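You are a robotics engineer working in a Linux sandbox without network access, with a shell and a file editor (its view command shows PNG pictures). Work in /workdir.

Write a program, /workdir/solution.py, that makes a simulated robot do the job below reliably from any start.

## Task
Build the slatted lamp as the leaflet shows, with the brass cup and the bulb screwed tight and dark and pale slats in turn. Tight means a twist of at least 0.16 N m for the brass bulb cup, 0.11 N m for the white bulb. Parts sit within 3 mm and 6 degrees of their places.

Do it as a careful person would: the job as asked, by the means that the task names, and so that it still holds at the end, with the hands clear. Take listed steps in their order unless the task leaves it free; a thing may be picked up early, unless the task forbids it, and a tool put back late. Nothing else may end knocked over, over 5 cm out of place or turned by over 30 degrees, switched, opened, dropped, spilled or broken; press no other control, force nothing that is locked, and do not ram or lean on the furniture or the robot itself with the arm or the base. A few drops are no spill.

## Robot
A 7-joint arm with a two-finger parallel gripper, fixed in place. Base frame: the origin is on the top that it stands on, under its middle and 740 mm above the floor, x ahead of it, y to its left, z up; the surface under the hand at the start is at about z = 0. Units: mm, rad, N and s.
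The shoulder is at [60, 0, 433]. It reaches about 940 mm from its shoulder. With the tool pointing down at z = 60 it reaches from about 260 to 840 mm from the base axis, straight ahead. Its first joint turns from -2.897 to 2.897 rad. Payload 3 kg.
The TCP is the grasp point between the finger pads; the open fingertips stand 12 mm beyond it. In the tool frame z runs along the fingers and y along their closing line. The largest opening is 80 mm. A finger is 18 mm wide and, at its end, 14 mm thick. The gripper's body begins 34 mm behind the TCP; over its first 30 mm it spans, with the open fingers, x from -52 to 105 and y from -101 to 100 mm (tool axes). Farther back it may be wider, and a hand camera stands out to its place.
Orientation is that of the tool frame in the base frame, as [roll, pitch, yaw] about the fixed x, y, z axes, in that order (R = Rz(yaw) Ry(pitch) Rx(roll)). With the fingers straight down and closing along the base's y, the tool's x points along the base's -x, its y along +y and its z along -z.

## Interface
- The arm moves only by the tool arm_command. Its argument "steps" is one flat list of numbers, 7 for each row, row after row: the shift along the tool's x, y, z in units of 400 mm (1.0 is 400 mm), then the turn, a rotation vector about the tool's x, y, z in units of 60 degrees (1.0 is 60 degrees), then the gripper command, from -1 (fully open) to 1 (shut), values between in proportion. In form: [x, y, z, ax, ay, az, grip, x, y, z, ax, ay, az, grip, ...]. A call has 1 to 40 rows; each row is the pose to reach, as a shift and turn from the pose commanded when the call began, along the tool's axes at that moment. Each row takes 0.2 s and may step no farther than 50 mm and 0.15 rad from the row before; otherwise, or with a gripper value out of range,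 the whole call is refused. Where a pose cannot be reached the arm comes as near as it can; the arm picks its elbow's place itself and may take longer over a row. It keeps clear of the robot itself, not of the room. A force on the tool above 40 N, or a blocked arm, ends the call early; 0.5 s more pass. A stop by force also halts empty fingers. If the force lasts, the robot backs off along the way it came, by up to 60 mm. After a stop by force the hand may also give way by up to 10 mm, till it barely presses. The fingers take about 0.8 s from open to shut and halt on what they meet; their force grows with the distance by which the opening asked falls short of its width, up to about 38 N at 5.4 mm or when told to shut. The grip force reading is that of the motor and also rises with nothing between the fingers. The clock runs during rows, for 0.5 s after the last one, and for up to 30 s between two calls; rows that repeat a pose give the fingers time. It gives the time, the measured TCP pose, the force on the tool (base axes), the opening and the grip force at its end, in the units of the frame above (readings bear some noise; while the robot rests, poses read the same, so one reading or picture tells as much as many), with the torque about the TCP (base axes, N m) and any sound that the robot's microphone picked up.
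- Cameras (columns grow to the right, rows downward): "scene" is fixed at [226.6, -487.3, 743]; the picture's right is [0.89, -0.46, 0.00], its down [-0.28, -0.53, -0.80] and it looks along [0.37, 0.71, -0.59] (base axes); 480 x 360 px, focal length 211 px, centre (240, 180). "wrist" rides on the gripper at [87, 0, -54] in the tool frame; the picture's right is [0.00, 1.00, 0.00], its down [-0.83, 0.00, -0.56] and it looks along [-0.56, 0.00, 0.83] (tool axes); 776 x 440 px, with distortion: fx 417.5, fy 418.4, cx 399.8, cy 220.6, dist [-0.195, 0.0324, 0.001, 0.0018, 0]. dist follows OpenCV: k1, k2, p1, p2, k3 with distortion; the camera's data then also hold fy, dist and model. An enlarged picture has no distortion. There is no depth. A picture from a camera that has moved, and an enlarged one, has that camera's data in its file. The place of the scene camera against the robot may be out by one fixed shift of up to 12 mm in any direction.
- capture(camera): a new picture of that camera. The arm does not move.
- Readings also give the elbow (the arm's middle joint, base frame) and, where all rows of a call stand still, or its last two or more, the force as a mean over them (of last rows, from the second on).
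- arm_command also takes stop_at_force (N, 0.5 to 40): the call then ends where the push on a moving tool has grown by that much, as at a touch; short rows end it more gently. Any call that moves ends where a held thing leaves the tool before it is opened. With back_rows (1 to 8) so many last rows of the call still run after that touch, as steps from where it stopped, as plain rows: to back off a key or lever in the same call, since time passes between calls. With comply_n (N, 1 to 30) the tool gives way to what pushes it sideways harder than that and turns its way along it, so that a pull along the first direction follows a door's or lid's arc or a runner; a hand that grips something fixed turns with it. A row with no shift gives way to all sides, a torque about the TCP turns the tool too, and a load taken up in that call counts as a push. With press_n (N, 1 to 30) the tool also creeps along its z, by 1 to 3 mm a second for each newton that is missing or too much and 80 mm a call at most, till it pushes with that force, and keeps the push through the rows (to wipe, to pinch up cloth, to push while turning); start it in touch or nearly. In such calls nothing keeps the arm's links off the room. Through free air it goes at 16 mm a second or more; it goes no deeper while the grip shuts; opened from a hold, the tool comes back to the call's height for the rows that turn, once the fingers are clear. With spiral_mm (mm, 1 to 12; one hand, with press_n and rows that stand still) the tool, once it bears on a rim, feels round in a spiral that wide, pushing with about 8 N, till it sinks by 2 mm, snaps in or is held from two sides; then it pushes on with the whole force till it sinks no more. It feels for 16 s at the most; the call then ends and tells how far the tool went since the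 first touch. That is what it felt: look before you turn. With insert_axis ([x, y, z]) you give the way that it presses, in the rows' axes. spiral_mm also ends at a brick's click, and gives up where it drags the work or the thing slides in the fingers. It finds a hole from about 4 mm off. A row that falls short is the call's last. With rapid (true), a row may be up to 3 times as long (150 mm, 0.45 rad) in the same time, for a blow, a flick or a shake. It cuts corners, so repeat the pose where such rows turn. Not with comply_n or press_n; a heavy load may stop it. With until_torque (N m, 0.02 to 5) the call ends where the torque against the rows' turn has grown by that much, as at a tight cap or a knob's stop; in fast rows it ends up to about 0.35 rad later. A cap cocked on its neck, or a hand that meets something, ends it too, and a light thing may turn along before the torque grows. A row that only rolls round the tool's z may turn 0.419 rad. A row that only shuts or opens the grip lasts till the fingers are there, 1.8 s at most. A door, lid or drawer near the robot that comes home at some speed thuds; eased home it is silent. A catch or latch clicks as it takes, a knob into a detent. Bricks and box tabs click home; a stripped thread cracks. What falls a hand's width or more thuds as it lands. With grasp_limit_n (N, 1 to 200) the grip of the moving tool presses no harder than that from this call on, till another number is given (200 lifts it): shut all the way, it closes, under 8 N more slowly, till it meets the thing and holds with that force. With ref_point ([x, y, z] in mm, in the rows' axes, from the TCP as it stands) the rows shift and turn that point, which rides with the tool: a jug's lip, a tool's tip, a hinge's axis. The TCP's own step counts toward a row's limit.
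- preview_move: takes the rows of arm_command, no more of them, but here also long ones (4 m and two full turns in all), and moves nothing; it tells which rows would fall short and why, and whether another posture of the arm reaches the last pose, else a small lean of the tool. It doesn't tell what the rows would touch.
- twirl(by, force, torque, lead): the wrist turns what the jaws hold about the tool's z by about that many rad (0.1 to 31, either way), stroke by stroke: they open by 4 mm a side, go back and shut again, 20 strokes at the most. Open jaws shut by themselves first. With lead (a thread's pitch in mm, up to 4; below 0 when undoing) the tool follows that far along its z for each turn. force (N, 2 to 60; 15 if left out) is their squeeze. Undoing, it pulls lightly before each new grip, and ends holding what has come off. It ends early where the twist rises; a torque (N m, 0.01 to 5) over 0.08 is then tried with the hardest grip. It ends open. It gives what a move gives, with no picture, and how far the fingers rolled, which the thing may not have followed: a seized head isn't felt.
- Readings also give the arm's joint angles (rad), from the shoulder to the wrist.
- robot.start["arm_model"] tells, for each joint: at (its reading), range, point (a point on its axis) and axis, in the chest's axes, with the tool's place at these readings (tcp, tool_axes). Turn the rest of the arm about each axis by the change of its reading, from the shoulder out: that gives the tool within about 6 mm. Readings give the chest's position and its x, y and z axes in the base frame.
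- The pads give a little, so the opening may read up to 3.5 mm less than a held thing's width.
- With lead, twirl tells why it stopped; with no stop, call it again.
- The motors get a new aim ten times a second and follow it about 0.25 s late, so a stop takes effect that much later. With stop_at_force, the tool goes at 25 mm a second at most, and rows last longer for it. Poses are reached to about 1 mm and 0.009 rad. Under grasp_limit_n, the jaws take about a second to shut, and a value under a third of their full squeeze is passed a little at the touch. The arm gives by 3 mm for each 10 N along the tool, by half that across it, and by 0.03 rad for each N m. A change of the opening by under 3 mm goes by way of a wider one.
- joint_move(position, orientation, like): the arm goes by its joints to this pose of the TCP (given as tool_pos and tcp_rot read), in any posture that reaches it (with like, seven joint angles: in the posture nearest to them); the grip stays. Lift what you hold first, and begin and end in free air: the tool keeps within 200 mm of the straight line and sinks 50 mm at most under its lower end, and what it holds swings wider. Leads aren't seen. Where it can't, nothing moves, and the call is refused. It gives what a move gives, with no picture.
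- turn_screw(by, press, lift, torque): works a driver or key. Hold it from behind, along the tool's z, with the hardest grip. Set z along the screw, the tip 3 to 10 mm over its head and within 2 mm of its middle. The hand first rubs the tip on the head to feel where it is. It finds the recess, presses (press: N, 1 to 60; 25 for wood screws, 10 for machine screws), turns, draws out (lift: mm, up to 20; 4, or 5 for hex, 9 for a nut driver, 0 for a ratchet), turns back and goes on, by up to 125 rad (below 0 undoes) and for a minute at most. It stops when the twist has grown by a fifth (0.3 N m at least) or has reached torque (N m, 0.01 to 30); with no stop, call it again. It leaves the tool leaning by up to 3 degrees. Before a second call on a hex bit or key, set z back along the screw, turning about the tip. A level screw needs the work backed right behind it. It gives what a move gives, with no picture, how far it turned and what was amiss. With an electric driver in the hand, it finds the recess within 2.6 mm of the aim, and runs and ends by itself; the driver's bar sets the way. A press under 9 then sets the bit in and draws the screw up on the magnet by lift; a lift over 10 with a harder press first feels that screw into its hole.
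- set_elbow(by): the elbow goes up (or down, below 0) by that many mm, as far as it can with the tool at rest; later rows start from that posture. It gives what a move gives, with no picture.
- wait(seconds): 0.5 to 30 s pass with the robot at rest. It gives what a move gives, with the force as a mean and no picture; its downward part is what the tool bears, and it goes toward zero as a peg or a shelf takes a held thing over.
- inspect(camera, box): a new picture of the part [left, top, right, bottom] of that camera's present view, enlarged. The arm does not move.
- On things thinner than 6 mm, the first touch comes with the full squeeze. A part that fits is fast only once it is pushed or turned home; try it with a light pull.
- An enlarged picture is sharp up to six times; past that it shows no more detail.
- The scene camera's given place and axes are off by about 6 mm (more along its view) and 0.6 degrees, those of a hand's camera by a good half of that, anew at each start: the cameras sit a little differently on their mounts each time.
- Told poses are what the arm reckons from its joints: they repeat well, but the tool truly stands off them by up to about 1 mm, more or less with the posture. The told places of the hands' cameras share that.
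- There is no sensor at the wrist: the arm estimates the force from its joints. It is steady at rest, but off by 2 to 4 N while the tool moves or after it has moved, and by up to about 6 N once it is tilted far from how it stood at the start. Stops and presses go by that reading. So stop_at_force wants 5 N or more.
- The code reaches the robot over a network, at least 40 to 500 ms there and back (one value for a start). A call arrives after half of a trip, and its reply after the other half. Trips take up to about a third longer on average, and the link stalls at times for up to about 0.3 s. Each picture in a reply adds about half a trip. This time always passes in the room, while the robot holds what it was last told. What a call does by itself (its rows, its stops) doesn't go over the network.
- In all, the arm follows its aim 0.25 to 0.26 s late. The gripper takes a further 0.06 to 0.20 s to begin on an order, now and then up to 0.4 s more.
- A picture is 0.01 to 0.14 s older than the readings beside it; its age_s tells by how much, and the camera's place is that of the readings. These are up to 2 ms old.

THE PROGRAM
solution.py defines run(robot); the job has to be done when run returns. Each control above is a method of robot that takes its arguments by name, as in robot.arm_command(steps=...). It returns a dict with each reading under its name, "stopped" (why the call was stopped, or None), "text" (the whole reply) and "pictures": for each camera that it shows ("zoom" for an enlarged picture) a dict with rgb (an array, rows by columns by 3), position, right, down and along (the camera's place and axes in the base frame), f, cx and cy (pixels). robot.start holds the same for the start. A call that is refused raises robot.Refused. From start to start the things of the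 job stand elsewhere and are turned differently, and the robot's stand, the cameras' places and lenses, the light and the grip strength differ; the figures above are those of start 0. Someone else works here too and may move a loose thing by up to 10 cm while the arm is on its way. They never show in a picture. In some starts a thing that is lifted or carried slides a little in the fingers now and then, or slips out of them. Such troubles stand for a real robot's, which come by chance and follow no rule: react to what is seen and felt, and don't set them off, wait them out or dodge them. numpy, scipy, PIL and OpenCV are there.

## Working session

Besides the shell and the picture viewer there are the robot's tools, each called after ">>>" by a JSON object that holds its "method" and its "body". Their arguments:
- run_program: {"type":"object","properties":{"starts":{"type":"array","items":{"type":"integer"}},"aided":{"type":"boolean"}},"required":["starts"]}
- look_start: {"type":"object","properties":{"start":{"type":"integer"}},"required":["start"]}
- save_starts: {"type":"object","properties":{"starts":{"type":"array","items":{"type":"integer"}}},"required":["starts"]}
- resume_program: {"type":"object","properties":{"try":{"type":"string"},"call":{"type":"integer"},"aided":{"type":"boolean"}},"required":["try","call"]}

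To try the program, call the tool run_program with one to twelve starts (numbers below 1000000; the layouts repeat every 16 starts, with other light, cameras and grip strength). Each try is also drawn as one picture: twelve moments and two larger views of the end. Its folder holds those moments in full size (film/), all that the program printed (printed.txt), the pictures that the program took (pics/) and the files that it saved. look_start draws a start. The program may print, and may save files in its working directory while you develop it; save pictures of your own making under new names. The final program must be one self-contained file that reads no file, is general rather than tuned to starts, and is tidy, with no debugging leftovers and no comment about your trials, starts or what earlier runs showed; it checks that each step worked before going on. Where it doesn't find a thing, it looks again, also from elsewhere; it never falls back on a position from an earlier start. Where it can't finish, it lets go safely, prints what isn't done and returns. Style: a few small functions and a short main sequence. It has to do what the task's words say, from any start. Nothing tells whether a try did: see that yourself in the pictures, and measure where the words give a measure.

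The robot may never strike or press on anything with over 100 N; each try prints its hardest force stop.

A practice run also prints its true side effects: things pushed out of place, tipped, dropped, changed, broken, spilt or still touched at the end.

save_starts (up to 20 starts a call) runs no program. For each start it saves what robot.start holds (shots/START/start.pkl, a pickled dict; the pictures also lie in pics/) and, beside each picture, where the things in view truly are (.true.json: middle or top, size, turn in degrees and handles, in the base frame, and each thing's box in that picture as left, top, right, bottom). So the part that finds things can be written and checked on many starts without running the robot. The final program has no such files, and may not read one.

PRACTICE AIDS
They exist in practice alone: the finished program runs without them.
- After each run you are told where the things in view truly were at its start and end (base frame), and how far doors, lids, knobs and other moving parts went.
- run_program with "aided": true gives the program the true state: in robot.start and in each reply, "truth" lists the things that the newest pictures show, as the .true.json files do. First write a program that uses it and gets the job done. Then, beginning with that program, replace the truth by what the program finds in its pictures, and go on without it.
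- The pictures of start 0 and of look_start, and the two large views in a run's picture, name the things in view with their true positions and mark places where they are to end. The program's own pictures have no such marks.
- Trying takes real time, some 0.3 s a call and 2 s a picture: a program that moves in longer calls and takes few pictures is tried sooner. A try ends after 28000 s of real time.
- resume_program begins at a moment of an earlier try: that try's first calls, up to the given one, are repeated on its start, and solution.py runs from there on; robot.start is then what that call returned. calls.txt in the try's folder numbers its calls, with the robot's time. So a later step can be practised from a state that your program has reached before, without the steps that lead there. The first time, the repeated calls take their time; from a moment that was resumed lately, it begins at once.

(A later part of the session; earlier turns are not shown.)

>>> {"method": "run_program", "body": {"starts": [301,302,303,304,305,306,307,308,309,310,311,312]}}

```text
start 301: the program ran to its end; ended at 762 s after 369 calls; force stops 0; side effects: none; picture: runs/053_start301/film.png
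truly, at the start (base frame, mm): weighted lamp foot middle [369.0, -313.0, 94.0], turned -86.0 degrees; walnut cone middle [564.0, -261.0, 14.0], turned 94.0 degrees; maple ball middle [680.0, -264.0, 20.0], turned -144.0 degrees; red disc middle [375.0, -183.0, 8.0], turned 144.0 degrees; cherry spool middle [478.0, -34.0, 16.0], turned 26.0 degrees; slotted hub middle [622.0, -27.0, 12.0], turned -136.0 degrees; walnut slat middle [260.0, -255.0, 62.0], turned 180.0 degrees; maple slat middle [140.0, -255.0, 62.0], turned 180.0 degrees; walnut slat middle [200.0, -325.0, 62.0], turned 180.0 degrees; maple slat middle [200.0, -255.0, 62.0], turned 180.0 degrees; walnut slat middle [80.0, -255.0, 62.0], turned 180.0 degrees; maple slat middle [260.0, -325.0, 62.0], turned 180.0 degrees; walnut slat middle [140.0, -325.0, 62.0], turned 180.0 degrees; maple slat middle [80.0, -325.0, 62.0], turned 180.0 degrees; brass bulb cup middle [503.0, -127.0, 24.0], turned -174.0 degrees; white bulb middle [521.0, -426.0, 40.0], turned -13.0 degrees
truly, at the end (base frame, mm): weighted lamp foot middle [369.0, -314.0, 94.0], turned -89.0 degrees; slotted hub middle [368.0, -314.0, 161.0], turned 177.0 degrees; walnut slat middle [321.0, -311.0, 207.0], turned 86.0 degrees; maple slat middle [405.0, -282.0, 207.0], turned 132.0 degrees; walnut slat middle [371.0, -266.0, 207.0], turned 177.0 degrees; maple slat middle [333.0, -346.0, 207.0], turned 132.0 degrees; walnut slat middle [416.0, -316.0, 207.0], turned -92.0 degrees; maple slat middle [336.0, -278.0, 207.0], turned -138.0 degrees; walnut slat middle [366.0, -362.0, 207.0], turned 176.0 degrees; maple slat middle [401.0, -349.0, 207.0], turned -138.0 degrees; brass bulb cup middle [369.0, -314.0, 196.0], turned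 140.0 degrees; white bulb middle [369.0, -314.0, 237.0], turned -11.0 degrees
The lamp is built.

start 302: the program ran to its end; ended at 914 s after 361 calls; force stops 0; side effects: none; picture: runs/053_start302/film.png
truly, at the start (base frame, mm): weighted lamp foot middle [437.0, -128.0, 94.0], turned 89.0 degrees; walnut cone middle [379.0, -318.0, 14.0], turned 162.0 degrees; maple ball middle [696.0, -308.0, 20.0], turned 172.0 degrees; red disc middle [502.0, -373.0, 8.0], turned -13.0 degrees; cherry spool middle [626.0, -145.0, 16.0], turned 179.0 degrees; slotted hub middle [812.0, -155.0, 12.0], turned 106.0 degrees; walnut slat middle [310.0, -255.0, 62.0], turned 180.0 degrees; maple slat middle [190.0, -255.0, 62.0], turned 180.0 degrees; walnut slat middle [250.0, -325.0, 62.0], turned 180.0 degrees; maple slat middle [250.0, -255.0, 62.0], turned 180.0 degrees; walnut slat middle [130.0, -255.0, 62.0], turned 180.0 degrees; maple slat middle [310.0, -325.0, 62.0], turned 180.0 degrees; walnut slat middle [190.0, -325.0, 62.0], turned 180.0 degrees; maple slat middle [130.0, -325.0, 62.0], turned 180.0 degrees; brass bulb cup middle [246.0, -170.0, 24.0], turned -88.0 degrees; white bulb middle [346.0, -399.0, 40.0], turned 103.0 degrees
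truly, at the end (base frame, mm): weighted lamp foot middle [435.0, -128.0, 94.0], turned 86.0 degrees; walnut cone middle [435.0, -128.0, 47.0], turned 130.0 degrees; slotted hub middle [435.0, -127.0, 161.0], turned 96.0 degrees; walnut slat middle [430.0, -80.0, 207.0], turned -174.0 degrees; maple slat middle [465.0, -90.0, 207.0], turned 141.0 degrees; walnut slat middle [440.0, -176.0, 207.0], turned -174.0 degrees; maple slat middle [404.0, -165.0, 207.0], turned 141.0 degrees; walnut slat middle [387.0, -132.0, 207.0], turned -84.0 degrees; maple slat middle [398.0, -97.0, 207.0], turned -129.0 degrees; walnut slat middle [482.0, -123.0, 207.0], turned -84.0 degrees; maple slat middle [472.0, -158.0, 207.0], turned -129.0 degrees; brass bulb cup middle [435.0, -128.0, 196.0], turned -92.0 degrees; white bulb middle [435.0, -128.0, 237.0], turned 150.0 degrees
The lamp is built.

start 303: the program ran to its end; ended at 749 s after 373 calls; force stops 0; side effects: none; picture: runs/053_start303/film.png
truly, at the start (base frame, mm): weighted lamp foot middle [420.0, -254.0, 94.0], turned 12.0 degrees; walnut cone middle [562.0, -291.0, 14.0], turned -106.0 degrees; maple ball middle [345.0, -61.0, 20.0], turned -20.0 degrees; red disc middle [826.0, -324.0, 8.0], turned 36.0 degrees; cherry spool middle [563.0, -394.0, 16.0], turned 54.0 degrees; slotted hub middle [848.0, -183.0, 12.0], turned 25.0 degrees; walnut slat middle [310.0, -255.0, 62.0], turned 180.0 degrees; maple slat middle [190.0, -255.0, 62.0], turned 180.0 degrees; walnut slat middle [250.0, -325.0, 62.0], turned 180.0 degrees; maple slat middle [250.0, -255.0, 62.0], turned 180.0 degrees; walnut slat middle [130.0, -255.0, 62.0], turned 180.0 degrees; maple slat middle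 [310.0, -325.0, 62.0], turned 180.0 degrees; walnut slat middle [190.0, -325.0, 62.0], turned 180.0 degrees; maple slat middle [130.0, -325.0, 62.0], turned 180.0 degrees; brass bulb cup middle [663.0, -209.0, 24.0], turned 62.0 degrees; white bulb middle [613.0, -28.0, 40.0], turned 99.0 degrees
truly, at the end (base frame, mm): weighted lamp foot middle [420.0, -254.0, 94.0], turned 10.0 degrees; slotted hub middle [419.0, -254.0, 161.0], turned 73.0 degrees; walnut slat middle [433.0, -209.0, 207.0], turned 163.0 degrees; maple slat middle [462.0, -232.0, 207.0], turned 119.0 degrees; walnut slat middle [406.0, -300.0, 207.0], turned 164.0 degrees; maple slat middle [378.0, -277.0, 207.0], turned 118.0 degrees; walnut slat middle [373.0, -240.0, 207.0], turned -107.0 degrees; maple slat middle [397.0, -212.0, 207.0], turned -152.0 degrees; walnut slat middle [465.0, -268.0, 207.0], turned -107.0 degrees; maple slat middle [442.0, -296.0, 207.0], turned -152.0 degrees; brass bulb cup middle [420.0, -254.0, 196.0], turned 19.0 degrees; white bulb middle [420.0, -254.0, 237.0], turned 65.0 degrees
The lamp is built.

start 304: the program ran to its end; ended at 778 s after 372 calls; force stops 0; side effects: none; picture: runs/053_start304/film.png
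truly, at the start (base frame, mm): weighted lamp foot middle [337.0, 274.0, 94.0], turned 102.0 degrees; walnut cone middle [764.0, 421.0, 14.0], turned -52.0 degrees; maple ball middle [625.0, 89.0, 20.0], turned -80.0 degrees; red disc middle [543.0, 473.0, 8.0], turned -15.0 degrees; cherry spool middle [565.0, 263.0, 16.0], turned -47.0 degrees; slotted hub middle [664.0, 560.0, 12.0], turned 67.0 degrees; walnut slat middle [435.0, 145.0, 62.0], turned -135.0 degrees; maple slat middle [350.0, 60.0, 62.0], turned -135.0 degrees; walnut slat middle [442.0, 53.0, 62.0], turned -135.0 degrees; maple slat middle [392.0, 103.0, 62.0], turned -135.0 degrees; walnut slat middle [308.0, 18.0, 62.0], turned -135.0 degrees; maple slat middle [484.0, 96.0, 62.0], turned -135.0 degrees; walnut slat middle [400.0, 11.0, 62.0], turned -135.0 degrees; maple slat middle [357.0, -32.0, 62.0], turned -135.0 degrees; brass bulb cup middle [501.0, 47.0, 24.0], turned 69.0 degrees; white bulb middle [569.0, 380.0, 40.0], turned -139.0 degrees
truly, at the end (base frame, mm): weighted lamp foot middle [335.0, 273.0, 94.0], turned 100.0 degrees; walnut cone middle [335.0, 273.0, 47.0], turned 34.0 degrees; maple ball middle [335.0, 273.0, 81.0], turned -58.0 degrees; red disc middle [336.0, 273.0, 109.0], turned -55.0 degrees; slotted hub middle [336.0, 273.0, 161.0], turned 147.0 degrees; walnut slat middle [346.0, 226.0, 207.0], turned -168.0 degrees; maple slat middle [309.0, 232.0, 207.0], turned -33.0 degrees; walnut slat middle [289.0, 263.0, 207.0], turned -77.0 degrees; maple slat middle [376.0, 247.0, 207.0], turned -123.0 degrees; walnut slat middle [325.0, 320.0, 207.0], turned -168.0 degrees; maple slat middle [295.0, 299.0, 207.0], turned -123.0 degrees; walnut slat middle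 [382.0, 283.0, 207.0], turned -78.0 degrees; maple slat middle [361.0, 313.0, 207.0], turned -33.0 degrees; brass bulb cup middle [335.0, 273.0, 196.0], turned 79.0 degrees; white bulb middle [335.0, 273.0, 237.0], turned -123.0 degrees
the red disc is not where it was
The lamp is built.

start 305: the program ran to its end; ended at 795 s after 379 calls; force stops 0; side effects: none; picture: runs/053_start305/film.png
truly, at the start (base frame, mm): weighted lamp foot middle [47.0, 460.0, 94.0], turned -130.0 degrees; walnut cone middle [351.0, 304.0, 14.0], turned 2.0 degrees; maple ball middle [350.0, 525.0, 20.0], turned 139.0 degrees; red disc middle [86.0, 612.0, 8.0], turned 41.0 degrees; cherry spool middle [199.0, 798.0, 16.0], turned -10.0 degrees; slotted hub middle [80.0, 790.0, 12.0], turned 64.0 degrees; walnut slat middle [205.0, 310.0, 62.0], turned -90.0 degrees; maple slat middle [205.0, 190.0, 62.0], turned -90.0 degrees; walnut slat middle [275.0, 250.0, 62.0], turned -90.0 degrees; maple slat middle [205.0, 250.0, 62.0], turned -90.0 degrees; walnut slat middle [205.0, 130.0, 62.0], turned -90.0 degrees; maple slat middle [275.0, 310.0, 62.0], turned -90.0 degrees; walnut slat middle [275.0, 190.0, 62.0], turned -90.0 degrees; maple slat middle [275.0, 130.0, 62.0], turned -90.0 degrees; brass bulb cup middle [231.0, 514.0, 24.0], turned -48.0 degrees; white bulb middle [193.0, 444.0, 40.0], turned -16.0 degrees
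truly, at the end (base frame, mm): weighted lamp foot middle [47.0, 459.0, 94.0], turned -131.0 degrees; walnut cone middle [47.0, 459.0, 47.0], turned 28.0 degrees; maple ball middle [47.0, 459.0, 81.0], turned 178.0 degrees; slotted hub middle [47.0, 459.0, 161.0], turned 98.0 degrees; walnut slat middle [18.0, 420.0, 207.0], turned -37.0 degrees; maple slat middle [54.0, 411.0, 207.0], turned 8.0 degrees; walnut slat middle [77.0, 497.0, 207.0], turned -37.0 degrees; maple slat middle [0.0, 452.0, 207.0], turned -82.0 degrees; walnut slat middle [10.0, 488.0, 207.0], turned -127.0 degrees; maple slat middle [95.0, 466.0, 207.0], turned -83.0 degrees; walnut slat middle [86.0, 429.0, 207.0], turned -127.0 degrees; maple slat middle [41.0, 506.0, 207.0], turned 8.0 degrees; brass bulb cup middle [47.0, 459.0, 196.0], turned -47.0 degrees; white bulb middle [47.0, 459.0, 237.0], turned 4.0 degrees
The lamp is built.

start 306: the program ran to its end; ended at 922 s after 496 calls; force stops 0; side effects: none; picture: runs/053_start306/film.png
truly, at the start (base frame, mm): weighted lamp foot middle [419.0, -84.0, 94.0], turned -84.0 degrees; walnut cone middle [537.0, -430.0, 14.0], turned 160.0 degrees; maple ball middle [524.0, -221.0, 20.0], turned 152.0 degrees; red disc middle [559.0, -144.0, 8.0], turned -165.0 degrees; cherry spool middle [453.0, -387.0, 16.0], turned -148.0 degrees; slotted hub middle [729.0, -149.0, 12.0], turned -119.0 degrees; walnut slat middle [310.0, -255.0, 62.0], turned 180.0 degrees; maple slat middle [190.0, -255.0, 62.0], turned 180.0 degrees; walnut slat middle [250.0, -325.0, 62.0], turned 180.0 degrees; maple slat middle [250.0, -255.0, 62.0], turned 180.0 degrees; walnut slat middle [130.0, -255.0, 62.0], turned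 180.0 degrees; maple slat middle [310.0, -325.0, 62.0], turned 180.0 degrees; walnut slat middle [190.0, -325.0, 62.0], turned 180.0 degrees; maple slat middle [130.0, -325.0, 62.0], turned 180.0 degrees; brass bulb cup middle [610.0, -252.0, 24.0], turned 7.0 degrees; white bulb middle [411.0, -247.0, 40.0], turned 132.0 degrees
truly, at the end (base frame, mm): weighted lamp foot middle [417.0, -85.0, 94.0], turned -90.0 degrees; walnut cone middle [417.0, -85.0, 47.0], turned 171.0 degrees; maple ball middle [417.0, -84.0, 81.0], turned 154.0 degrees; slotted hub middle [417.0, -85.0, 161.0], turned -127.0 degrees; walnut slat middle [411.0, -37.0, 207.0], turned -171.0 degrees; maple slat middle [378.0, -56.0, 207.0], turned -126.0 degrees; walnut slat middle [425.0, -132.0, 207.0], turned -172.0 degrees; maple slat middle [446.0, -47.0, 207.0], turned 143.0 degrees; walnut slat middle [369.0, -91.0, 207.0], turned -82.0 degrees; maple slat middle [456.0, -113.0, 207.0], turned -127.0 degrees; walnut slat middle [465.0, -77.0, 207.0], turned -81.0 degrees; maple slat middle [389.0, -123.0, 207.0], turned 143.0 degrees; brass bulb cup middle [417.0, -85.0, 196.0], turned -9.0 degrees; white bulb middle [417.0, -85.0, 237.0], turned 159.0 degrees
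the walnut cone is not where it was
the walnut slat has turned in the fingers
the walnut slat has turned in the fingers
The lamp is built.

start 307: the program ran to its end; ended at 901 s after 414 calls; force stops 0; side effects: none; picture: runs/053_start307/film.png
truly, at the start (base frame, mm): weighted lamp foot middle [335.0, 246.0, 94.0], turned 155.0 degrees; walnut cone middle [469.0, 113.0, 14.0], turned -154.0 degrees; maple ball middle [460.0, 408.0, 20.0], turned -33.0 degrees; red disc middle [250.0, 115.0, 8.0], turned 111.0 degrees; cherry spool middle [505.0, 307.0, 16.0], turned 26.0 degrees; slotted hub middle [676.0, 428.0, 12.0], turned 93.0 degrees; walnut slat middle [329.0, -32.0, 62.0], turned -135.0 degrees; maple slat middle [244.0, -117.0, 62.0], turned -135.0 degrees; walnut slat middle [336.0, -124.0, 62.0], turned -135.0 degrees; maple slat middle [286.0, -74.0, 62.0], turned -135.0 degrees; walnut slat middle [202.0, -159.0, 62.0], turned -135.0 degrees; maple slat middle [378.0, -81.0, 62.0], turned -135.0 degrees; walnut slat middle [293.0, -166.0, 62.0], turned -135.0 degrees; maple slat middle [251.0, -209.0, 62.0], turned -135.0 degrees; brass bulb cup middle [525.0, 209.0, 24.0], turned 70.0 degrees; white bulb middle [395.0, 1.0, 40.0], turned -103.0 degrees
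truly, at the end (base frame, mm): weighted lamp foot middle [330.0, 248.0, 94.0], turned 79.0 degrees; walnut cone middle [330.0, 248.0, 47.0], turned 153.0 degrees; maple ball middle [331.0, 248.0, 81.0], turned -112.0 degrees; slotted hub middle [330.0, 248.0, 161.0], turned 28.0 degrees; walnut slat middle [288.0, 226.0, 207.0], turned -62.0 degrees; maple slat middle [317.0, 202.0, 207.0], turned 163.0 degrees; walnut slat middle [373.0, 271.0, 207.0], turned -62.0 degrees; maple slat middle [285.0, 262.0, 207.0], turned -107.0 degrees; walnut slat middle [308.0, 290.0, 207.0], turned 29.0 degrees; maple slat middle [376.0, 234.0, 207.0], turned -106.0 degrees; walnut slat middle [353.0, 206.0, 207.0], turned -152.0 degrees; maple slat middle [344.0, 294.0, 207.0], turned -17.0 degrees; brass bulb cup middle [330.0, 248.0, 196.0], turned -20.0 degrees; white bulb middle [330.0, 248.0, 237.0], turned -69.0 degrees
there is no way to bring the maple slat to its place
The lamp is built.

start 308: the program ran to its end; ended at 779 s after 364 calls; force stops 0; side effects: none; picture: runs/053_start308/film.png
truly, at the start (base frame, mm): weighted lamp foot middle [442.0, 333.0, 94.0], turned -177.0 degrees; walnut cone middle [183.0, 283.0, 14.0], turned 176.0 degrees; maple ball middle [242.0, 144.0, 20.0], turned 85.0 degrees; red disc middle [347.0, 486.0, 8.0], turned -55.0 degrees; cherry spool middle [392.0, 142.0, 16.0], turned 112.0 degrees; slotted hub middle [80.0, 390.0, 12.0], turned -87.0 degrees; walnut slat middle [590.0, 355.0, 62.0], turned 0.0 degrees; maple slat middle [710.0, 355.0, 62.0], turned 0.0 degrees; walnut slat middle [650.0, 425.0, 62.0], turned 0.0 degrees; maple slat middle [650.0, 355.0, 62.0], turned 0.0 degrees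; walnut slat middle [770.0, 355.0, 62.0], turned 0.0 degrees; maple slat middle [590.0, 425.0, 62.0], turned 0.0 degrees; walnut slat middle [710.0, 425.0, 62.0], turned 0.0 degrees; maple slat middle [770.0, 425.0, 62.0], turned 0.0 degrees; brass bulb cup middle [216.0, 433.0, 24.0], turned -153.0 degrees; white bulb middle [438.0, 524.0, 40.0], turned 30.0 degrees
truly, at the end (base frame, mm): weighted lamp foot middle [441.0, 332.0, 94.0], turned 180.0 degrees; walnut cone middle [441.0, 332.0, 47.0], turned 150.0 degrees; maple ball middle [441.0, 332.0, 81.0], turned 75.0 degrees; slotted hub middle [441.0, 332.0, 161.0], turned -138.0 degrees; walnut slat middle [405.0, 300.0, 207.0], turned -48.0 degrees; maple slat middle [438.0, 284.0, 207.0], turned -3.0 degrees; walnut slat middle [473.0, 297.0, 207.0], turned 41.0 degrees; maple slat middle [444.0, 380.0, 207.0], turned -3.0 degrees; walnut slat middle [476.0, 364.0, 207.0], turned 132.0 degrees; maple slat middle [393.0, 335.0, 207.0], turned 87.0 degrees; walnut slat middle [409.0, 368.0, 207.0], turned 42.0 degrees; maple slat middle [489.0, 330.0, 207.0], turned 87.0 degrees; brass bulb cup middle [441.0, 332.0, 196.0], turned 154.0 degrees; white bulb middle [441.0, 332.0, 237.0], turned 24.0 degrees
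The lamp is built.

start 309: the program ran to its end; ended at 1086 s after 552 calls; force stops 0; side effects: none; picture: runs/053_start309/film.png
truly, at the start (base frame, mm): weighted lamp foot middle [421.0, -234.0, 94.0], turned -85.0 degrees; walnut cone middle [559.0, -230.0, 14.0], turned 173.0 degrees; maple ball middle [615.0, -122.0, 20.0], turned 106.0 degrees; red disc middle [285.0, -208.0, 8.0], turned -107.0 degrees; cherry spool middle [691.0, -182.0, 16.0], turned 65.0 degrees; slotted hub middle [827.0, -351.0, 12.0], turned 82.0 degrees; walnut slat middle [260.0, -305.0, 62.0], turned 180.0 degrees; maple slat middle [140.0, -305.0, 62.0], turned 180.0 degrees; walnut slat middle [200.0, -375.0, 62.0], turned 180.0 degrees; maple slat middle [200.0, -305.0, 62.0], turned 180.0 degrees; walnut slat middle [80.0, -305.0, 62.0], turned 180.0 degrees; maple slat middle [260.0, -375.0, 62.0], turned 180.0 degrees; walnut slat middle [140.0, -375.0, 62.0], turned 180.0 degrees; maple slat middle [80.0, -375.0, 62.0], turned 180.0 degrees; brass bulb cup middle [313.0, -390.0, 24.0], turned 110.0 degrees; white bulb middle [550.0, -328.0, 40.0], turned -90.0 degrees
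truly, at the end (base frame, mm): weighted lamp foot middle [420.0, -233.0, 94.0], turned -86.0 degrees; walnut cone middle [420.0, -233.0, 47.0], turned 158.0 degrees; slotted hub middle [420.0, -233.0, 161.0], turned -91.0 degrees; walnut slat middle [385.0, -266.0, 207.0], turned 133.0 degrees; maple slat middle [419.0, -281.0, 207.0], turned 178.0 degrees; walnut slat middle [387.0, -198.0, 207.0], turned -136.0 degrees; maple slat middle [372.0, -232.0, 207.0], turned -91.0 degrees; walnut slat middle [455.0, -200.0, 207.0], turned 134.0 degrees; maple slat middle [421.0, -186.0, 207.0], turned 179.0 degrees; walnut slat middle [453.0, -268.0, 207.0], turned -137.0 degrees; maple slat middle [468.0, -234.0, 207.0], turned -91.0 degrees; brass bulb cup middle [420.0, -233.0, 196.0], turned 121.0 degrees; white bulb middle [420.0, -233.0, 237.0], turned -93.0 degrees
the maple slat does not go in
The lamp is built.

start 310: the program ran to its end; ended at 750 s after 345 calls; force stops 0; side effects: none; picture: runs/053_start310/film.png
truly, at the start (base frame, mm): weighted lamp foot middle [375.0, 367.0, 94.0], turned -151.0 degrees; walnut cone middle [563.0, 65.0, 14.0], turned -39.0 degrees; maple ball middle [563.0, 305.0, 20.0], turned 4.0 degrees; red disc middle [467.0, 524.0, 8.0], turned 79.0 degrees; cherry spool middle [634.0, 273.0, 16.0], turned -154.0 degrees; slotted hub middle [712.0, 431.0, 12.0], turned 128.0 degrees; walnut slat middle [435.0, 145.0, 62.0], turned -135.0 degrees; maple slat middle [350.0, 60.0, 62.0], turned -135.0 degrees; walnut slat middle [442.0, 53.0, 62.0], turned -135.0 degrees; maple slat middle [392.0, 103.0, 62.0], turned -135.0 degrees; walnut slat middle [308.0, 18.0, 62.0], turned -135.0 degrees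; maple slat middle [484.0, 96.0, 62.0], turned -135.0 degrees; walnut slat middle [400.0, 11.0, 62.0], turned -135.0 degrees; maple slat middle [357.0, -32.0, 62.0], turned -135.0 degrees; brass bulb cup middle [641.0, 90.0, 24.0], turned 155.0 degrees; white bulb middle [560.0, 582.0, 40.0], turned 131.0 degrees
truly, at the end (base frame, mm): weighted lamp foot middle [375.0, 367.0, 94.0], turned -154.0 degrees; walnut cone middle [374.0, 367.0, 47.0], turned -32.0 degrees; maple ball middle [375.0, 367.0, 81.0], turned 23.0 degrees; red disc middle [375.0, 367.0, 109.0], turned 72.0 degrees; slotted hub middle [375.0, 367.0, 161.0], turned 132.0 degrees; walnut slat middle [407.0, 332.0, 207.0], turned -138.0 degrees; maple slat middle [373.0, 319.0, 207.0], turned 177.0 degrees; walnut slat middle [339.0, 335.0, 207.0], turned -48.0 degrees; maple slat middle [423.0, 365.0, 207.0], turned -93.0 degrees; walnut slat middle [343.0, 403.0, 207.0], turned -138.0 degrees; maple slat middle [327.0, 370.0, 207.0], turned -93.0 degrees; walnut slat middle [410.0, 399.0, 207.0], turned -48.0 degrees; maple slat middle [377.0, 415.0, 207.0], turned -3.0 degrees; brass bulb cup middle [375.0, 367.0, 196.0], turned 175.0 degrees; white bulb middle [375.0, 367.0, 237.0], turned 140.0 degrees
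The lamp is built.

start 311: the program ran to its end; ended at 737 s after 377 calls; force stops 0; side effects: none; picture: runs/053_start311/film.png
truly, at the start (base frame, mm): weighted lamp foot middle [498.0, -275.0, 94.0], turned -175.0 degrees; walnut cone middle [304.0, -444.0, 14.0], turned 136.0 degrees; maple ball middle [522.0, -500.0, 20.0], turned -45.0 degrees; red disc middle [522.0, -147.0, 8.0], turned -54.0 degrees; cherry spool middle [356.0, -228.0, 16.0], turned 19.0 degrees; slotted hub middle [757.0, -180.0, 12.0], turned 138.0 degrees; walnut slat middle [310.0, -305.0, 62.0], turned 180.0 degrees; maple slat middle [190.0, -305.0, 62.0], turned 180.0 degrees; walnut slat middle [250.0, -375.0, 62.0], turned 180.0 degrees; maple slat middle [250.0, -305.0, 62.0], turned 180.0 degrees; walnut slat middle [130.0, -305.0, 62.0], turned 180.0 degrees; maple slat middle [310.0, -375.0, 62.0], turned 180.0 degrees; walnut slat middle [190.0, -375.0, 62.0], turned 180.0 degrees; maple slat middle [130.0, -375.0, 62.0], turned 180.0 degrees; brass bulb cup middle [331.0, -98.0, 24.0], turned 32.0 degrees; white bulb middle [612.0, -147.0, 40.0], turned -33.0 degrees
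truly, at the end (base frame, mm): weighted lamp foot middle [498.0, -275.0, 94.0], turned -175.0 degrees; walnut cone middle [498.0, -275.0, 47.0], turned -179.0 degrees; maple ball middle [497.0, -275.0, 81.0], turned -32.0 degrees; red disc middle [498.0, -275.0, 109.0], turned -73.0 degrees; slotted hub middle [498.0, -275.0, 161.0], turned 119.0 degrees; walnut slat middle [511.0, -229.0, 207.0], turned 164.0 degrees; maple slat middle [539.0, -252.0, 207.0], turned 119.0 degrees; walnut slat middle [484.0, -321.0, 207.0], turned 164.0 degrees; maple slat middle [456.0, -298.0, 207.0], turned 119.0 degrees; walnut slat middle [452.0, -262.0, 207.0], turned -106.0 degrees; maple slat middle [474.0, -233.0, 207.0], turned -151.0 degrees; walnut slat middle [544.0, -288.0, 207.0], turned -106.0 degrees; maple slat middle [521.0, -317.0, 207.0], turned -151.0 degrees; brass bulb cup middle [498.0, -275.0, 196.0], turned 10.0 degrees; white bulb middle [498.0, -275.0, 237.0], turned -40.0 degrees
the walnut cone is not where it was
The lamp is built.

start 312: the program ran to its end; ended at 844 s after 420 calls; force stops 0; side effects: none; picture: runs/053_start312/film.png
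truly, at the start (base frame, mm): weighted lamp foot middle [353.0, -85.0, 94.0], turned 34.0 degrees; walnut cone middle [674.0, 43.0, 14.0], turned 164.0 degrees; maple ball middle [545.0, -238.0, 20.0], turned -108.0 degrees; red disc middle [711.0, -176.0, 8.0], turned 34.0 degrees; cherry spool middle [763.0, -285.0, 16.0], turned -39.0 degrees; slotted hub middle [852.0, -23.0, 12.0], turned -80.0 degrees; walnut slat middle [360.0, -205.0, 62.0], turned 180.0 degrees; maple slat middle [240.0, -205.0, 62.0], turned 180.0 degrees; walnut slat middle [300.0, -275.0, 62.0], turned 180.0 degrees; maple slat middle [300.0, -205.0, 62.0], turned 180.0 degrees; walnut slat middle [180.0, -205.0, 62.0], turned 180.0 degrees; maple slat middle [360.0, -275.0, 62.0], turned 180.0 degrees; walnut slat middle [240.0, -275.0, 62.0], turned 180.0 degrees; maple slat middle [180.0, -275.0, 62.0], turned 180.0 degrees; brass bulb cup middle [835.0, -200.0, 24.0], turned 133.0 degrees; white bulb middle [531.0, -120.0, 40.0], turned 101.0 degrees
truly, at the end (base frame, mm): weighted lamp foot middle [432.0, 55.0, 94.0], turned 25.0 degrees; walnut cone middle [432.0, 56.0, 47.0], turned 166.0 degrees; maple ball middle [431.0, 55.0, 81.0], turned -78.0 degrees; slotted hub middle [432.0, 56.0, 161.0], turned 24.0 degrees; walnut slat middle [413.0, 100.0, 207.0], turned -156.0 degrees; maple slat middle [449.0, 101.0, 207.0], turned 159.0 degrees; walnut slat middle [451.0, 12.0, 207.0], turned -156.0 degrees; maple slat middle [415.0, 11.0, 207.0], turned 159.0 degrees; walnut slat middle [388.0, 36.0, 207.0], turned 114.0 degrees; maple slat middle [477.0, 39.0, 207.0], turned -111.0 degrees; walnut slat middle [475.0, 75.0, 207.0], turned -66.0 degrees; maple slat middle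 [387.0, 73.0, 207.0], turned -111.0 degrees; brass bulb cup middle [432.0, 55.0, 196.0], turned -157.0 degrees; white bulb middle [432.0, 55.0, 237.0], turned 107.0 degrees
the walnut cone is not where it was
The lamp is built.
```

```bash
cd /workdir; cp solution.py dev/solution_053.py; ls runs/053_start307; for s in 301 302 303 304 305 306 307 308 309 310 311 312; do echo $s; grep -i twirl runs/053_start$s/calls.txt | cut -c1-260; done
```

```text
calls.txt
film
film.png
pics
printed.txt
solution.py
301
177 387.0 s twirl
178 410.4 s twirl
205 508.3 s twirl
206 530.8 s twirl
302
170 438.9 s twirl
171 463.5 s twirl
196 577.0 s twirl
197 601.7 s twirl
303
175 365.3 s twirl
176 388.1 s twirl
201 490.4 s twirl
202 514.7 s twirl
304
187 410.4 s twirl
188 434.9 s twirl
215 536.2 s twirl
216 560.8 s twirl
305
172 375.5 s twirl
173 399.9 s twirl
201 507.0 s twirl
202 532.4 s twirl
306
203 411.6 s twirl
204 435.6 s twirl
230 539.5 s twirl
231 564.4 s twirl
307
180 412.1 s twirl
181 447.1 s twirl
208 550.4 s twirl
209 573.9 s twirl
308
174 375.7 s twirl
175 399.9 s twirl
201 508.3 s twirl
202 532.5 s twirl
309
178 405.2 s twirl
179 429.1 s twirl
207 535.2 s twirl
208 559.4 s twirl
310
168 370.7 s twirl
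169 394.9 s twirl
194 497.8 s twirl
195 523.3 s twirl
311
191 377.1 s twirl
192 400.3 s twirl
217 497.3 s twirl
218 519.8 s twirl
312
224 451.5 s twirl
225 476.7 s twirl
251 578.8 s twirl
252 603.7 s twirl
```

View /workdir/runs/053_start307/film.png

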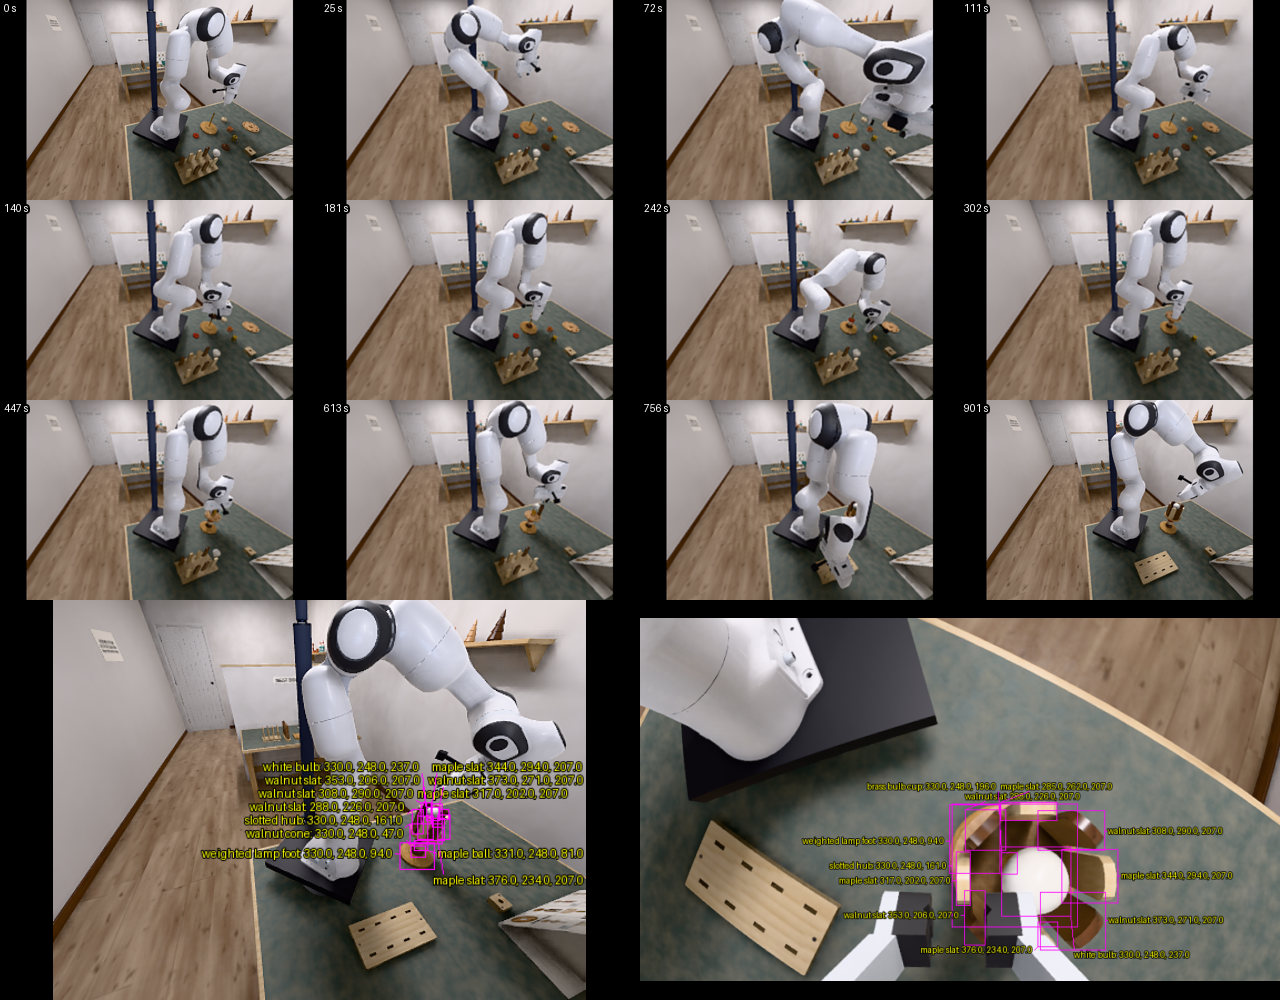

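```bash
cd /workdir; grep -h "twirl" runs/050*/all.txt runs/045*/all.txt 2>/dev/null | cut -c1-260 | sed -E 's/\[.*//' | sort | uniq -c | sort -rn | head -50; sed -n 176,184p runs/053_start307/calls.txt
```

```text
      1  860.3 #58    twirl the twist at the wrist rose to the torque asked for 0.768 None 
      1  834.9 #58    twirl None 17.994 None 
      1  816.5 #68    twirl the twist at the wrist rose to the torque asked for 0.559 None 
      1  790.6 #68    twirl None 17.977 None 
      1  719.5 #52    twirl the twist at the wrist rose to the torque asked for 3.403 None 
      1  706.3 #67    twirl the twist at the wrist rose to the torque asked for 0.593 None 
      1  692.5 #68    twirl the twist at the wrist rose to the torque asked for 0.559 None 
      1  682.0 #52    twirl None 17.977 None 
      1  681.1 #67    twirl None 17.994 None 
      1  677.3 #62    twirl the twist at the wrist rose to the torque asked for 1.396 None 
      1  674.9 #62    twirl the twist at the wrist rose to the torque asked for 0.559 None 
      1  667.7 #60    twirl the twist at the wrist rose to the torque asked for 0.733 None 
      1  666.4 #68    twirl None 17.994 None 
      1  659.6 #55    twirl the twist at the wrist rose to the torque asked for 0.559 None 
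      1  654.0 #54    twirl the twist at the wrist rose to the torque asked for 0.593 None 
      1  650.3 #62    twirl None 17.994 None 
      1  649.6 #62    twirl None 17.977 None 
      1  645.0 #60    twirl None 17.977 None 
      1  641.8 #54    twirl the twist at the wrist rose to the torque asked for 0.559 None 
      1  635.7 #54    twirl the twist at the wrist rose to the torque asked for 0.559 None 
      1  635.0 #55    twirl None 17.977 None 
      1  630.0 #54    twirl None 17.994 None 
      1  627.0 #56    twirl the twist at the wrist rose to the torque asked for 0.768 None 
      1  618.1 #50    twirl the twist at the wrist rose to the torque asked for 0.785 None 
      1  617.6 #55    twirl the twist at the wrist rose to the torque asked for 0.559 None 
      1  617.4 #54    twirl None 17.977 None 
      1  610.5 #54    twirl None 17.994 None 
      1  607.7 #59    twirl the twist at the wrist rose to the torque asked for 0.593 None 
      1  601.4 #56    twirl None 17.994 None 
      1  595.5 #50    twirl None 17.994 None 
      1  593.3 #55    twirl None 17.994 None 
      1  583.9 #59    twirl None 17.994 None 
      1  582.8 #50    twirl the twist at the wrist rose to the torque asked for 0.593 None 
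      1  573.1 #61    twirl the twist at the wrist rose to the torque asked for 1.117 None 
      1  558.0 #50    twirl None 17.994 None 
      1  555.6 #62    twirl the twist at the wrist rose to the torque asked for 1.117 None 
      1  555.0 #55    twirl the twist at the wrist rose to the torque asked for 0.541 None 
      1  550.1 #50    twirl the twist at the wrist rose to the torque asked for 0.559 None 
      1  549.9 #49    twirl the twist at the wrist rose to the torque asked for 0.559 None 
      1  547.6 #61    twirl None 17.977 None 
      1  545.2 #49    twirl the twist at the wrist rose to the torque asked for 0.559 None 
      1  543.8 #56    twirl the twist at the wrist rose to the torque asked for 0.785 None 
      1  537.2 #54    twirl the twist at the wrist rose to the torque asked for 1.204 None 
      1  534.2 #49    twirl the twist at the wrist rose to the torque asked for 0.733 None 
      1  531.3 #62    twirl None 17.977 None 
      1  530.6 #55    twirl None 17.977 None 
      1  528.3 #49    twirl the twist at the wrist rose to the torque asked for 0.559 None 
      1  528.0 #49    twirl the twist at the wrist rose to the torque asked for 0.541 None 
      1  526.3 #50    twirl None 17.977 None 
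      1  525.5 #49    twirl None 17.977 None 
176 341.2 s arm_command
177 341.8 s preview_move
178 345.1 s arm_command
179 347.6 s arm_command
180 412.1 s twirl
181 447.1 s twirl
182 448.2 s arm_command
183 448.4 s capture
184 452.8 s arm_command
```

```bash
cd /workdir; for s in 306 307 309; do echo == $s; cat runs/053_start$s/printed.txt | cut -c1-200; ls runs/053_start$s/pics | wc -l; done; ls runs/053_start309/pics | tail -5; cat dev/mkres.py; cat dev/dbg.py
```

```text
== 306
the walnut cone is not where it was
the walnut slat has turned in the fingers
the walnut slat has turned in the fingers
The lamp is built.
232
== 307
there is no way to bring the maple slat to its place
The lamp is built.
180
== 309
the maple slat does not go in
The lamp is built.
246
588_wrist.png
590_wrist.json
590_wrist.png
597_wrist.json
597_wrist.png
# mkres.py STEPS RUN:n ... : harness that resumes RUN with the state logged at picture #n (1-based), chosen by the clock
import sys,pickle,base64,glob
St={}
for a in sys.argv[2:]:
    run,n,*t=a.split(':'); n=int(n); l=pickle.load(open(f'/workdir/runs/{run}/log.pkl','rb'))[n-1]
    calls=[c.split() for c in open(f'/workdir/runs/{run}/calls.txt')]; print(run,'call',[c for c in calls if c[-1]=='capture'][n-1],l['clock'],l['held'])
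    St[float(t[0]) if t else l['clock']]=([(a,b,None if c is None else c.tolist()) for a,b,c in l['things']],l['corr'].tolist())
S=pickle.load(open('/workdir/shots/0/start.pkl','rb'))
blob=base64.b64encode(pickle.dumps((St,{k:S[k] for k in ('arm_model','chest position')}))).decode()
open('/workdir/dev/res.py','w').write(f'''
import base64
_St,_model=pickle.loads(base64.b64decode("{blob}"))
_chain=Chain.__init__
Chain.__init__=lambda s,start:_chain(s,_model)
def survey(self):
    self.arm.reply=self.robot.wait(seconds=.5); self.arm.opening=self.arm.reply['width']
    _things,_corr=_St[min(_St,key=lambda t:abs(t-self.arm.reply['clock']))]
    for p,(n,m,P) in zip([*self.parts,self.rack,self.block,self.leaflet],_things): p.pose=P and np.array(P); p.mounted=p.done=m
    self.mount(*self.lamp()); self.correction=np.array(_corr)
Bench.survey=survey
_step=Job.step; _n=[0]
def step(self):
    _n[0]+=1
    if _n[0]>{sys.argv[1]}: raise Missing('harness end')
    _step(self)
Job.step=step
''')


# ======== development log
import pickle, traceback
np.set_printoptions(precision=1, suppress=True, linewidth=200)
LOG, JOB = [], []
_print = print
def print(*a):
    t = str(a[0]); clock = JOB[0].arm.reply['clock'] if JOB else 0
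    _print(f'{clock:6.1f} #{len(LOG)}', *a, file=open('all.txt', 'a'))
    if not t.startswith('   '): _print(f'{clock:.0f}', *a)
_init = Bench.__init__
def init(self, robot):
    _init(self, robot); JOB.append(self); cap = robot.capture
    class Proxy:
        def __getattr__(s, k): return getattr(robot, k)
        def capture(s, **k):
            arm = self.arm
            if arm.reply['clock'] > 2600: raise TimeoutError('dev cap')
            r = cap(**k)
            LOG.append(dict(clock=arm.reply['clock'], tool=arm.tool, held=arm.held and self.parts.index(arm.held), hold=arm.hold, width=arm.reply['width'], truth=r.get('truth'), corr=self.correction,
                            by=[f.name for f in traceback.extract_stack()[-6:-2]], things=[(p.name, p.mounted, p.pose) for p in [*self.parts, self.rack, self.block, self.leaflet]]))
            if len(LOG) % 10 == 0: pickle.dump(LOG, open('log.pkl', 'wb'))
            return r
    self.robot = Proxy()
Bench.__init__ = init
_command = Arm.command
def command(self, poses, **o):
    try: _command(self, poses, **o)
    finally:
        r = self.reply
        if r['stopped'] or r.get('heard') or 'out of reach' in r['text']:
            print(('   ' if o or not r['stopped'] else '') + 'stop', str(r['stopped']).replace('the force on the tool changed by as much as was asked', 'touch')[:70], r.get('heard'), 'out of reach' in r['text'], r['tool_pos'], 'tilt', round(np.degrees(tilt(self.tool))), r['wrist_force'], r['joint angles'] if not o else '')
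Arm.command = command
_pick = Job.grasp
def pick(self, part, goals, rough=False):
    ok = _pick(self, part, goals, rough)
    print('rough' if rough else '   pick', part.name, ok is not None, 'reach', round(to_polar(self.arm.tool)[1]), 'tilt', round(np.degrees(tilt(self.arm.tool))), 'w', self.arm.reply['width'], self.arm.reply['grip_force'], 'q', np.array(self.arm.reply['joint angles'])); return ok
Job.grasp = pick
_survey = Bench.survey
def survey(self):
    _survey(self); print('   calib', calibrate.last[0][:3], np.degrees(calibrate.last[0][3:]) * 100, calibrate.last[1:])
Bench.survey = survey
_run = run
def run(robot):
    try: _run(robot)
    except Exception: print(traceback.format_exc()[-700:])
    pickle.dump(LOG, open('log.pkl', 'wb'))
```

View /workdir/runs/053_start309/film.png

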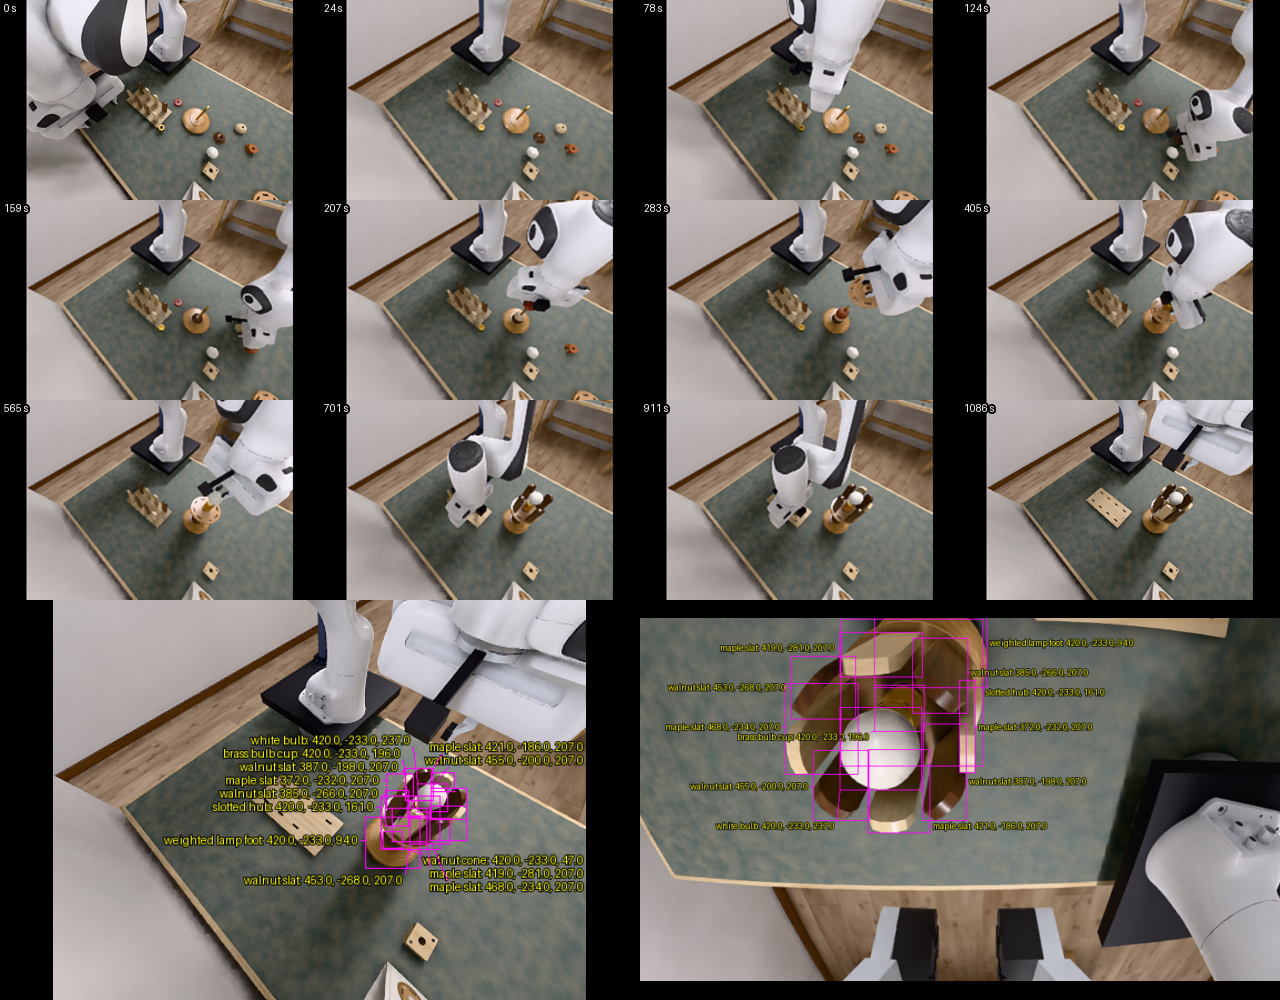

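View /workdir/runs/053_start306/film.png

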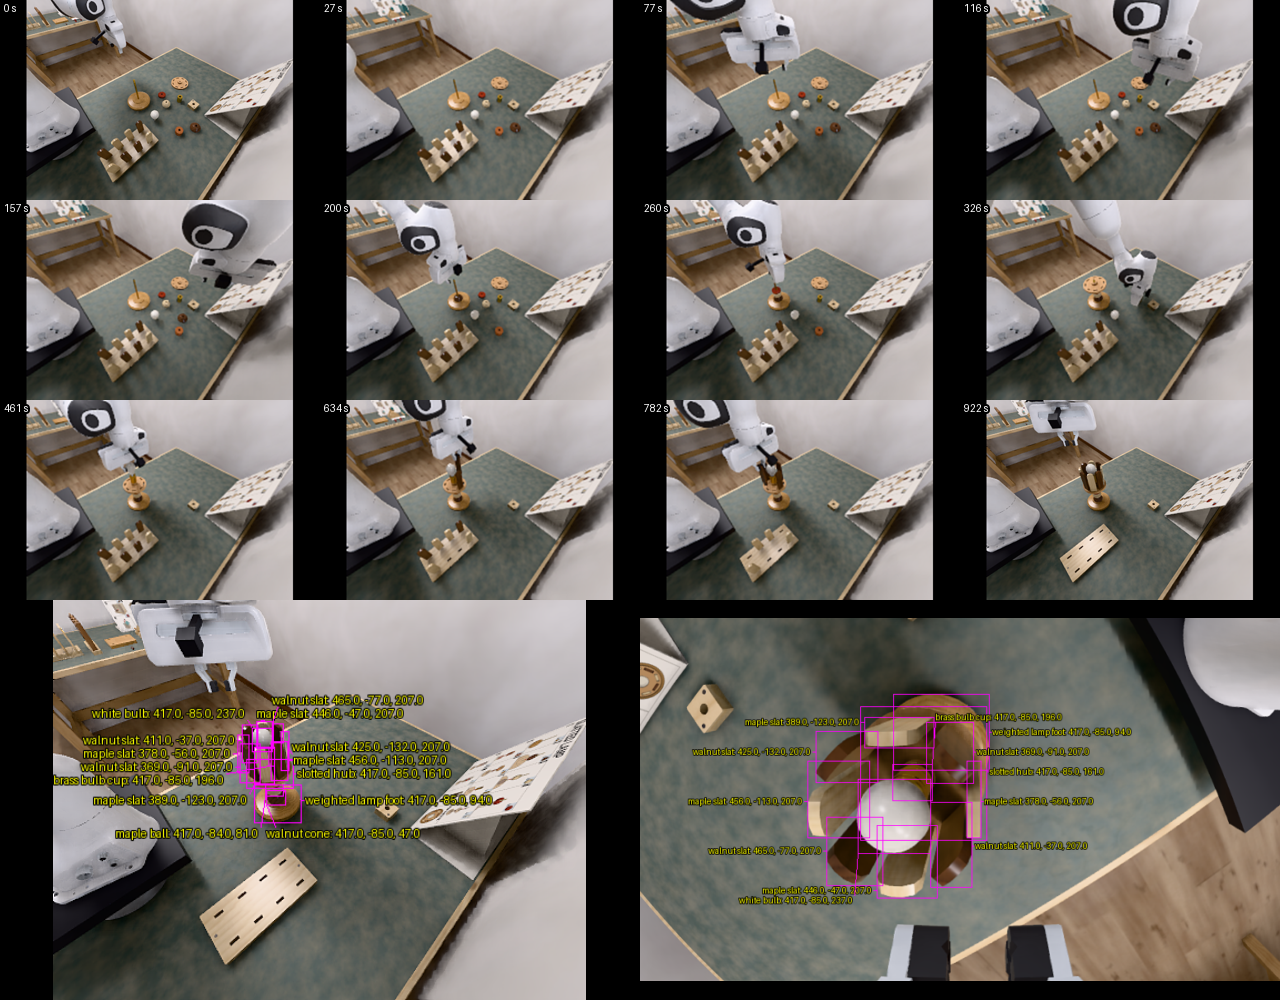

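```bash
cd /workdir; cat > dev/sheet.py <<'E'
import sys,glob,os
from PIL import Image,ImageDraw
run,a,b,out=sys.argv[1],int(sys.argv[2]),int(sys.argv[3]),sys.argv[4]
sk=int(sys.argv[5]) if len(sys.argv)>5 else 1
fs=sorted(glob.glob(f'runs/{run}/pics/*_wrist.png'),key=lambda f:int(os.path.basename(f).split('_')[0]))
fs=fs[a:b:sk]; W,H=388,220; n=4
im=Image.new('RGB',(W*n,H*((len(fs)+n-1)//n)))
for i,f in enumerate(fs):
    t=Image.open(f).resize((W,H)); ImageDraw.Draw(t).text((4,4),f'{a+i*sk} '+os.path.basename(f),fill='yellow'); im.paste(t,(i%n*W,i//n*H))
im.save(out)
E
python3 dev/sheet.py 053_start309 72 123 /tmp/s309.png 2; python3 dev/sheet.py 053_start306 60 100 /tmp/s306.png 2
```

```text
(no output)
```

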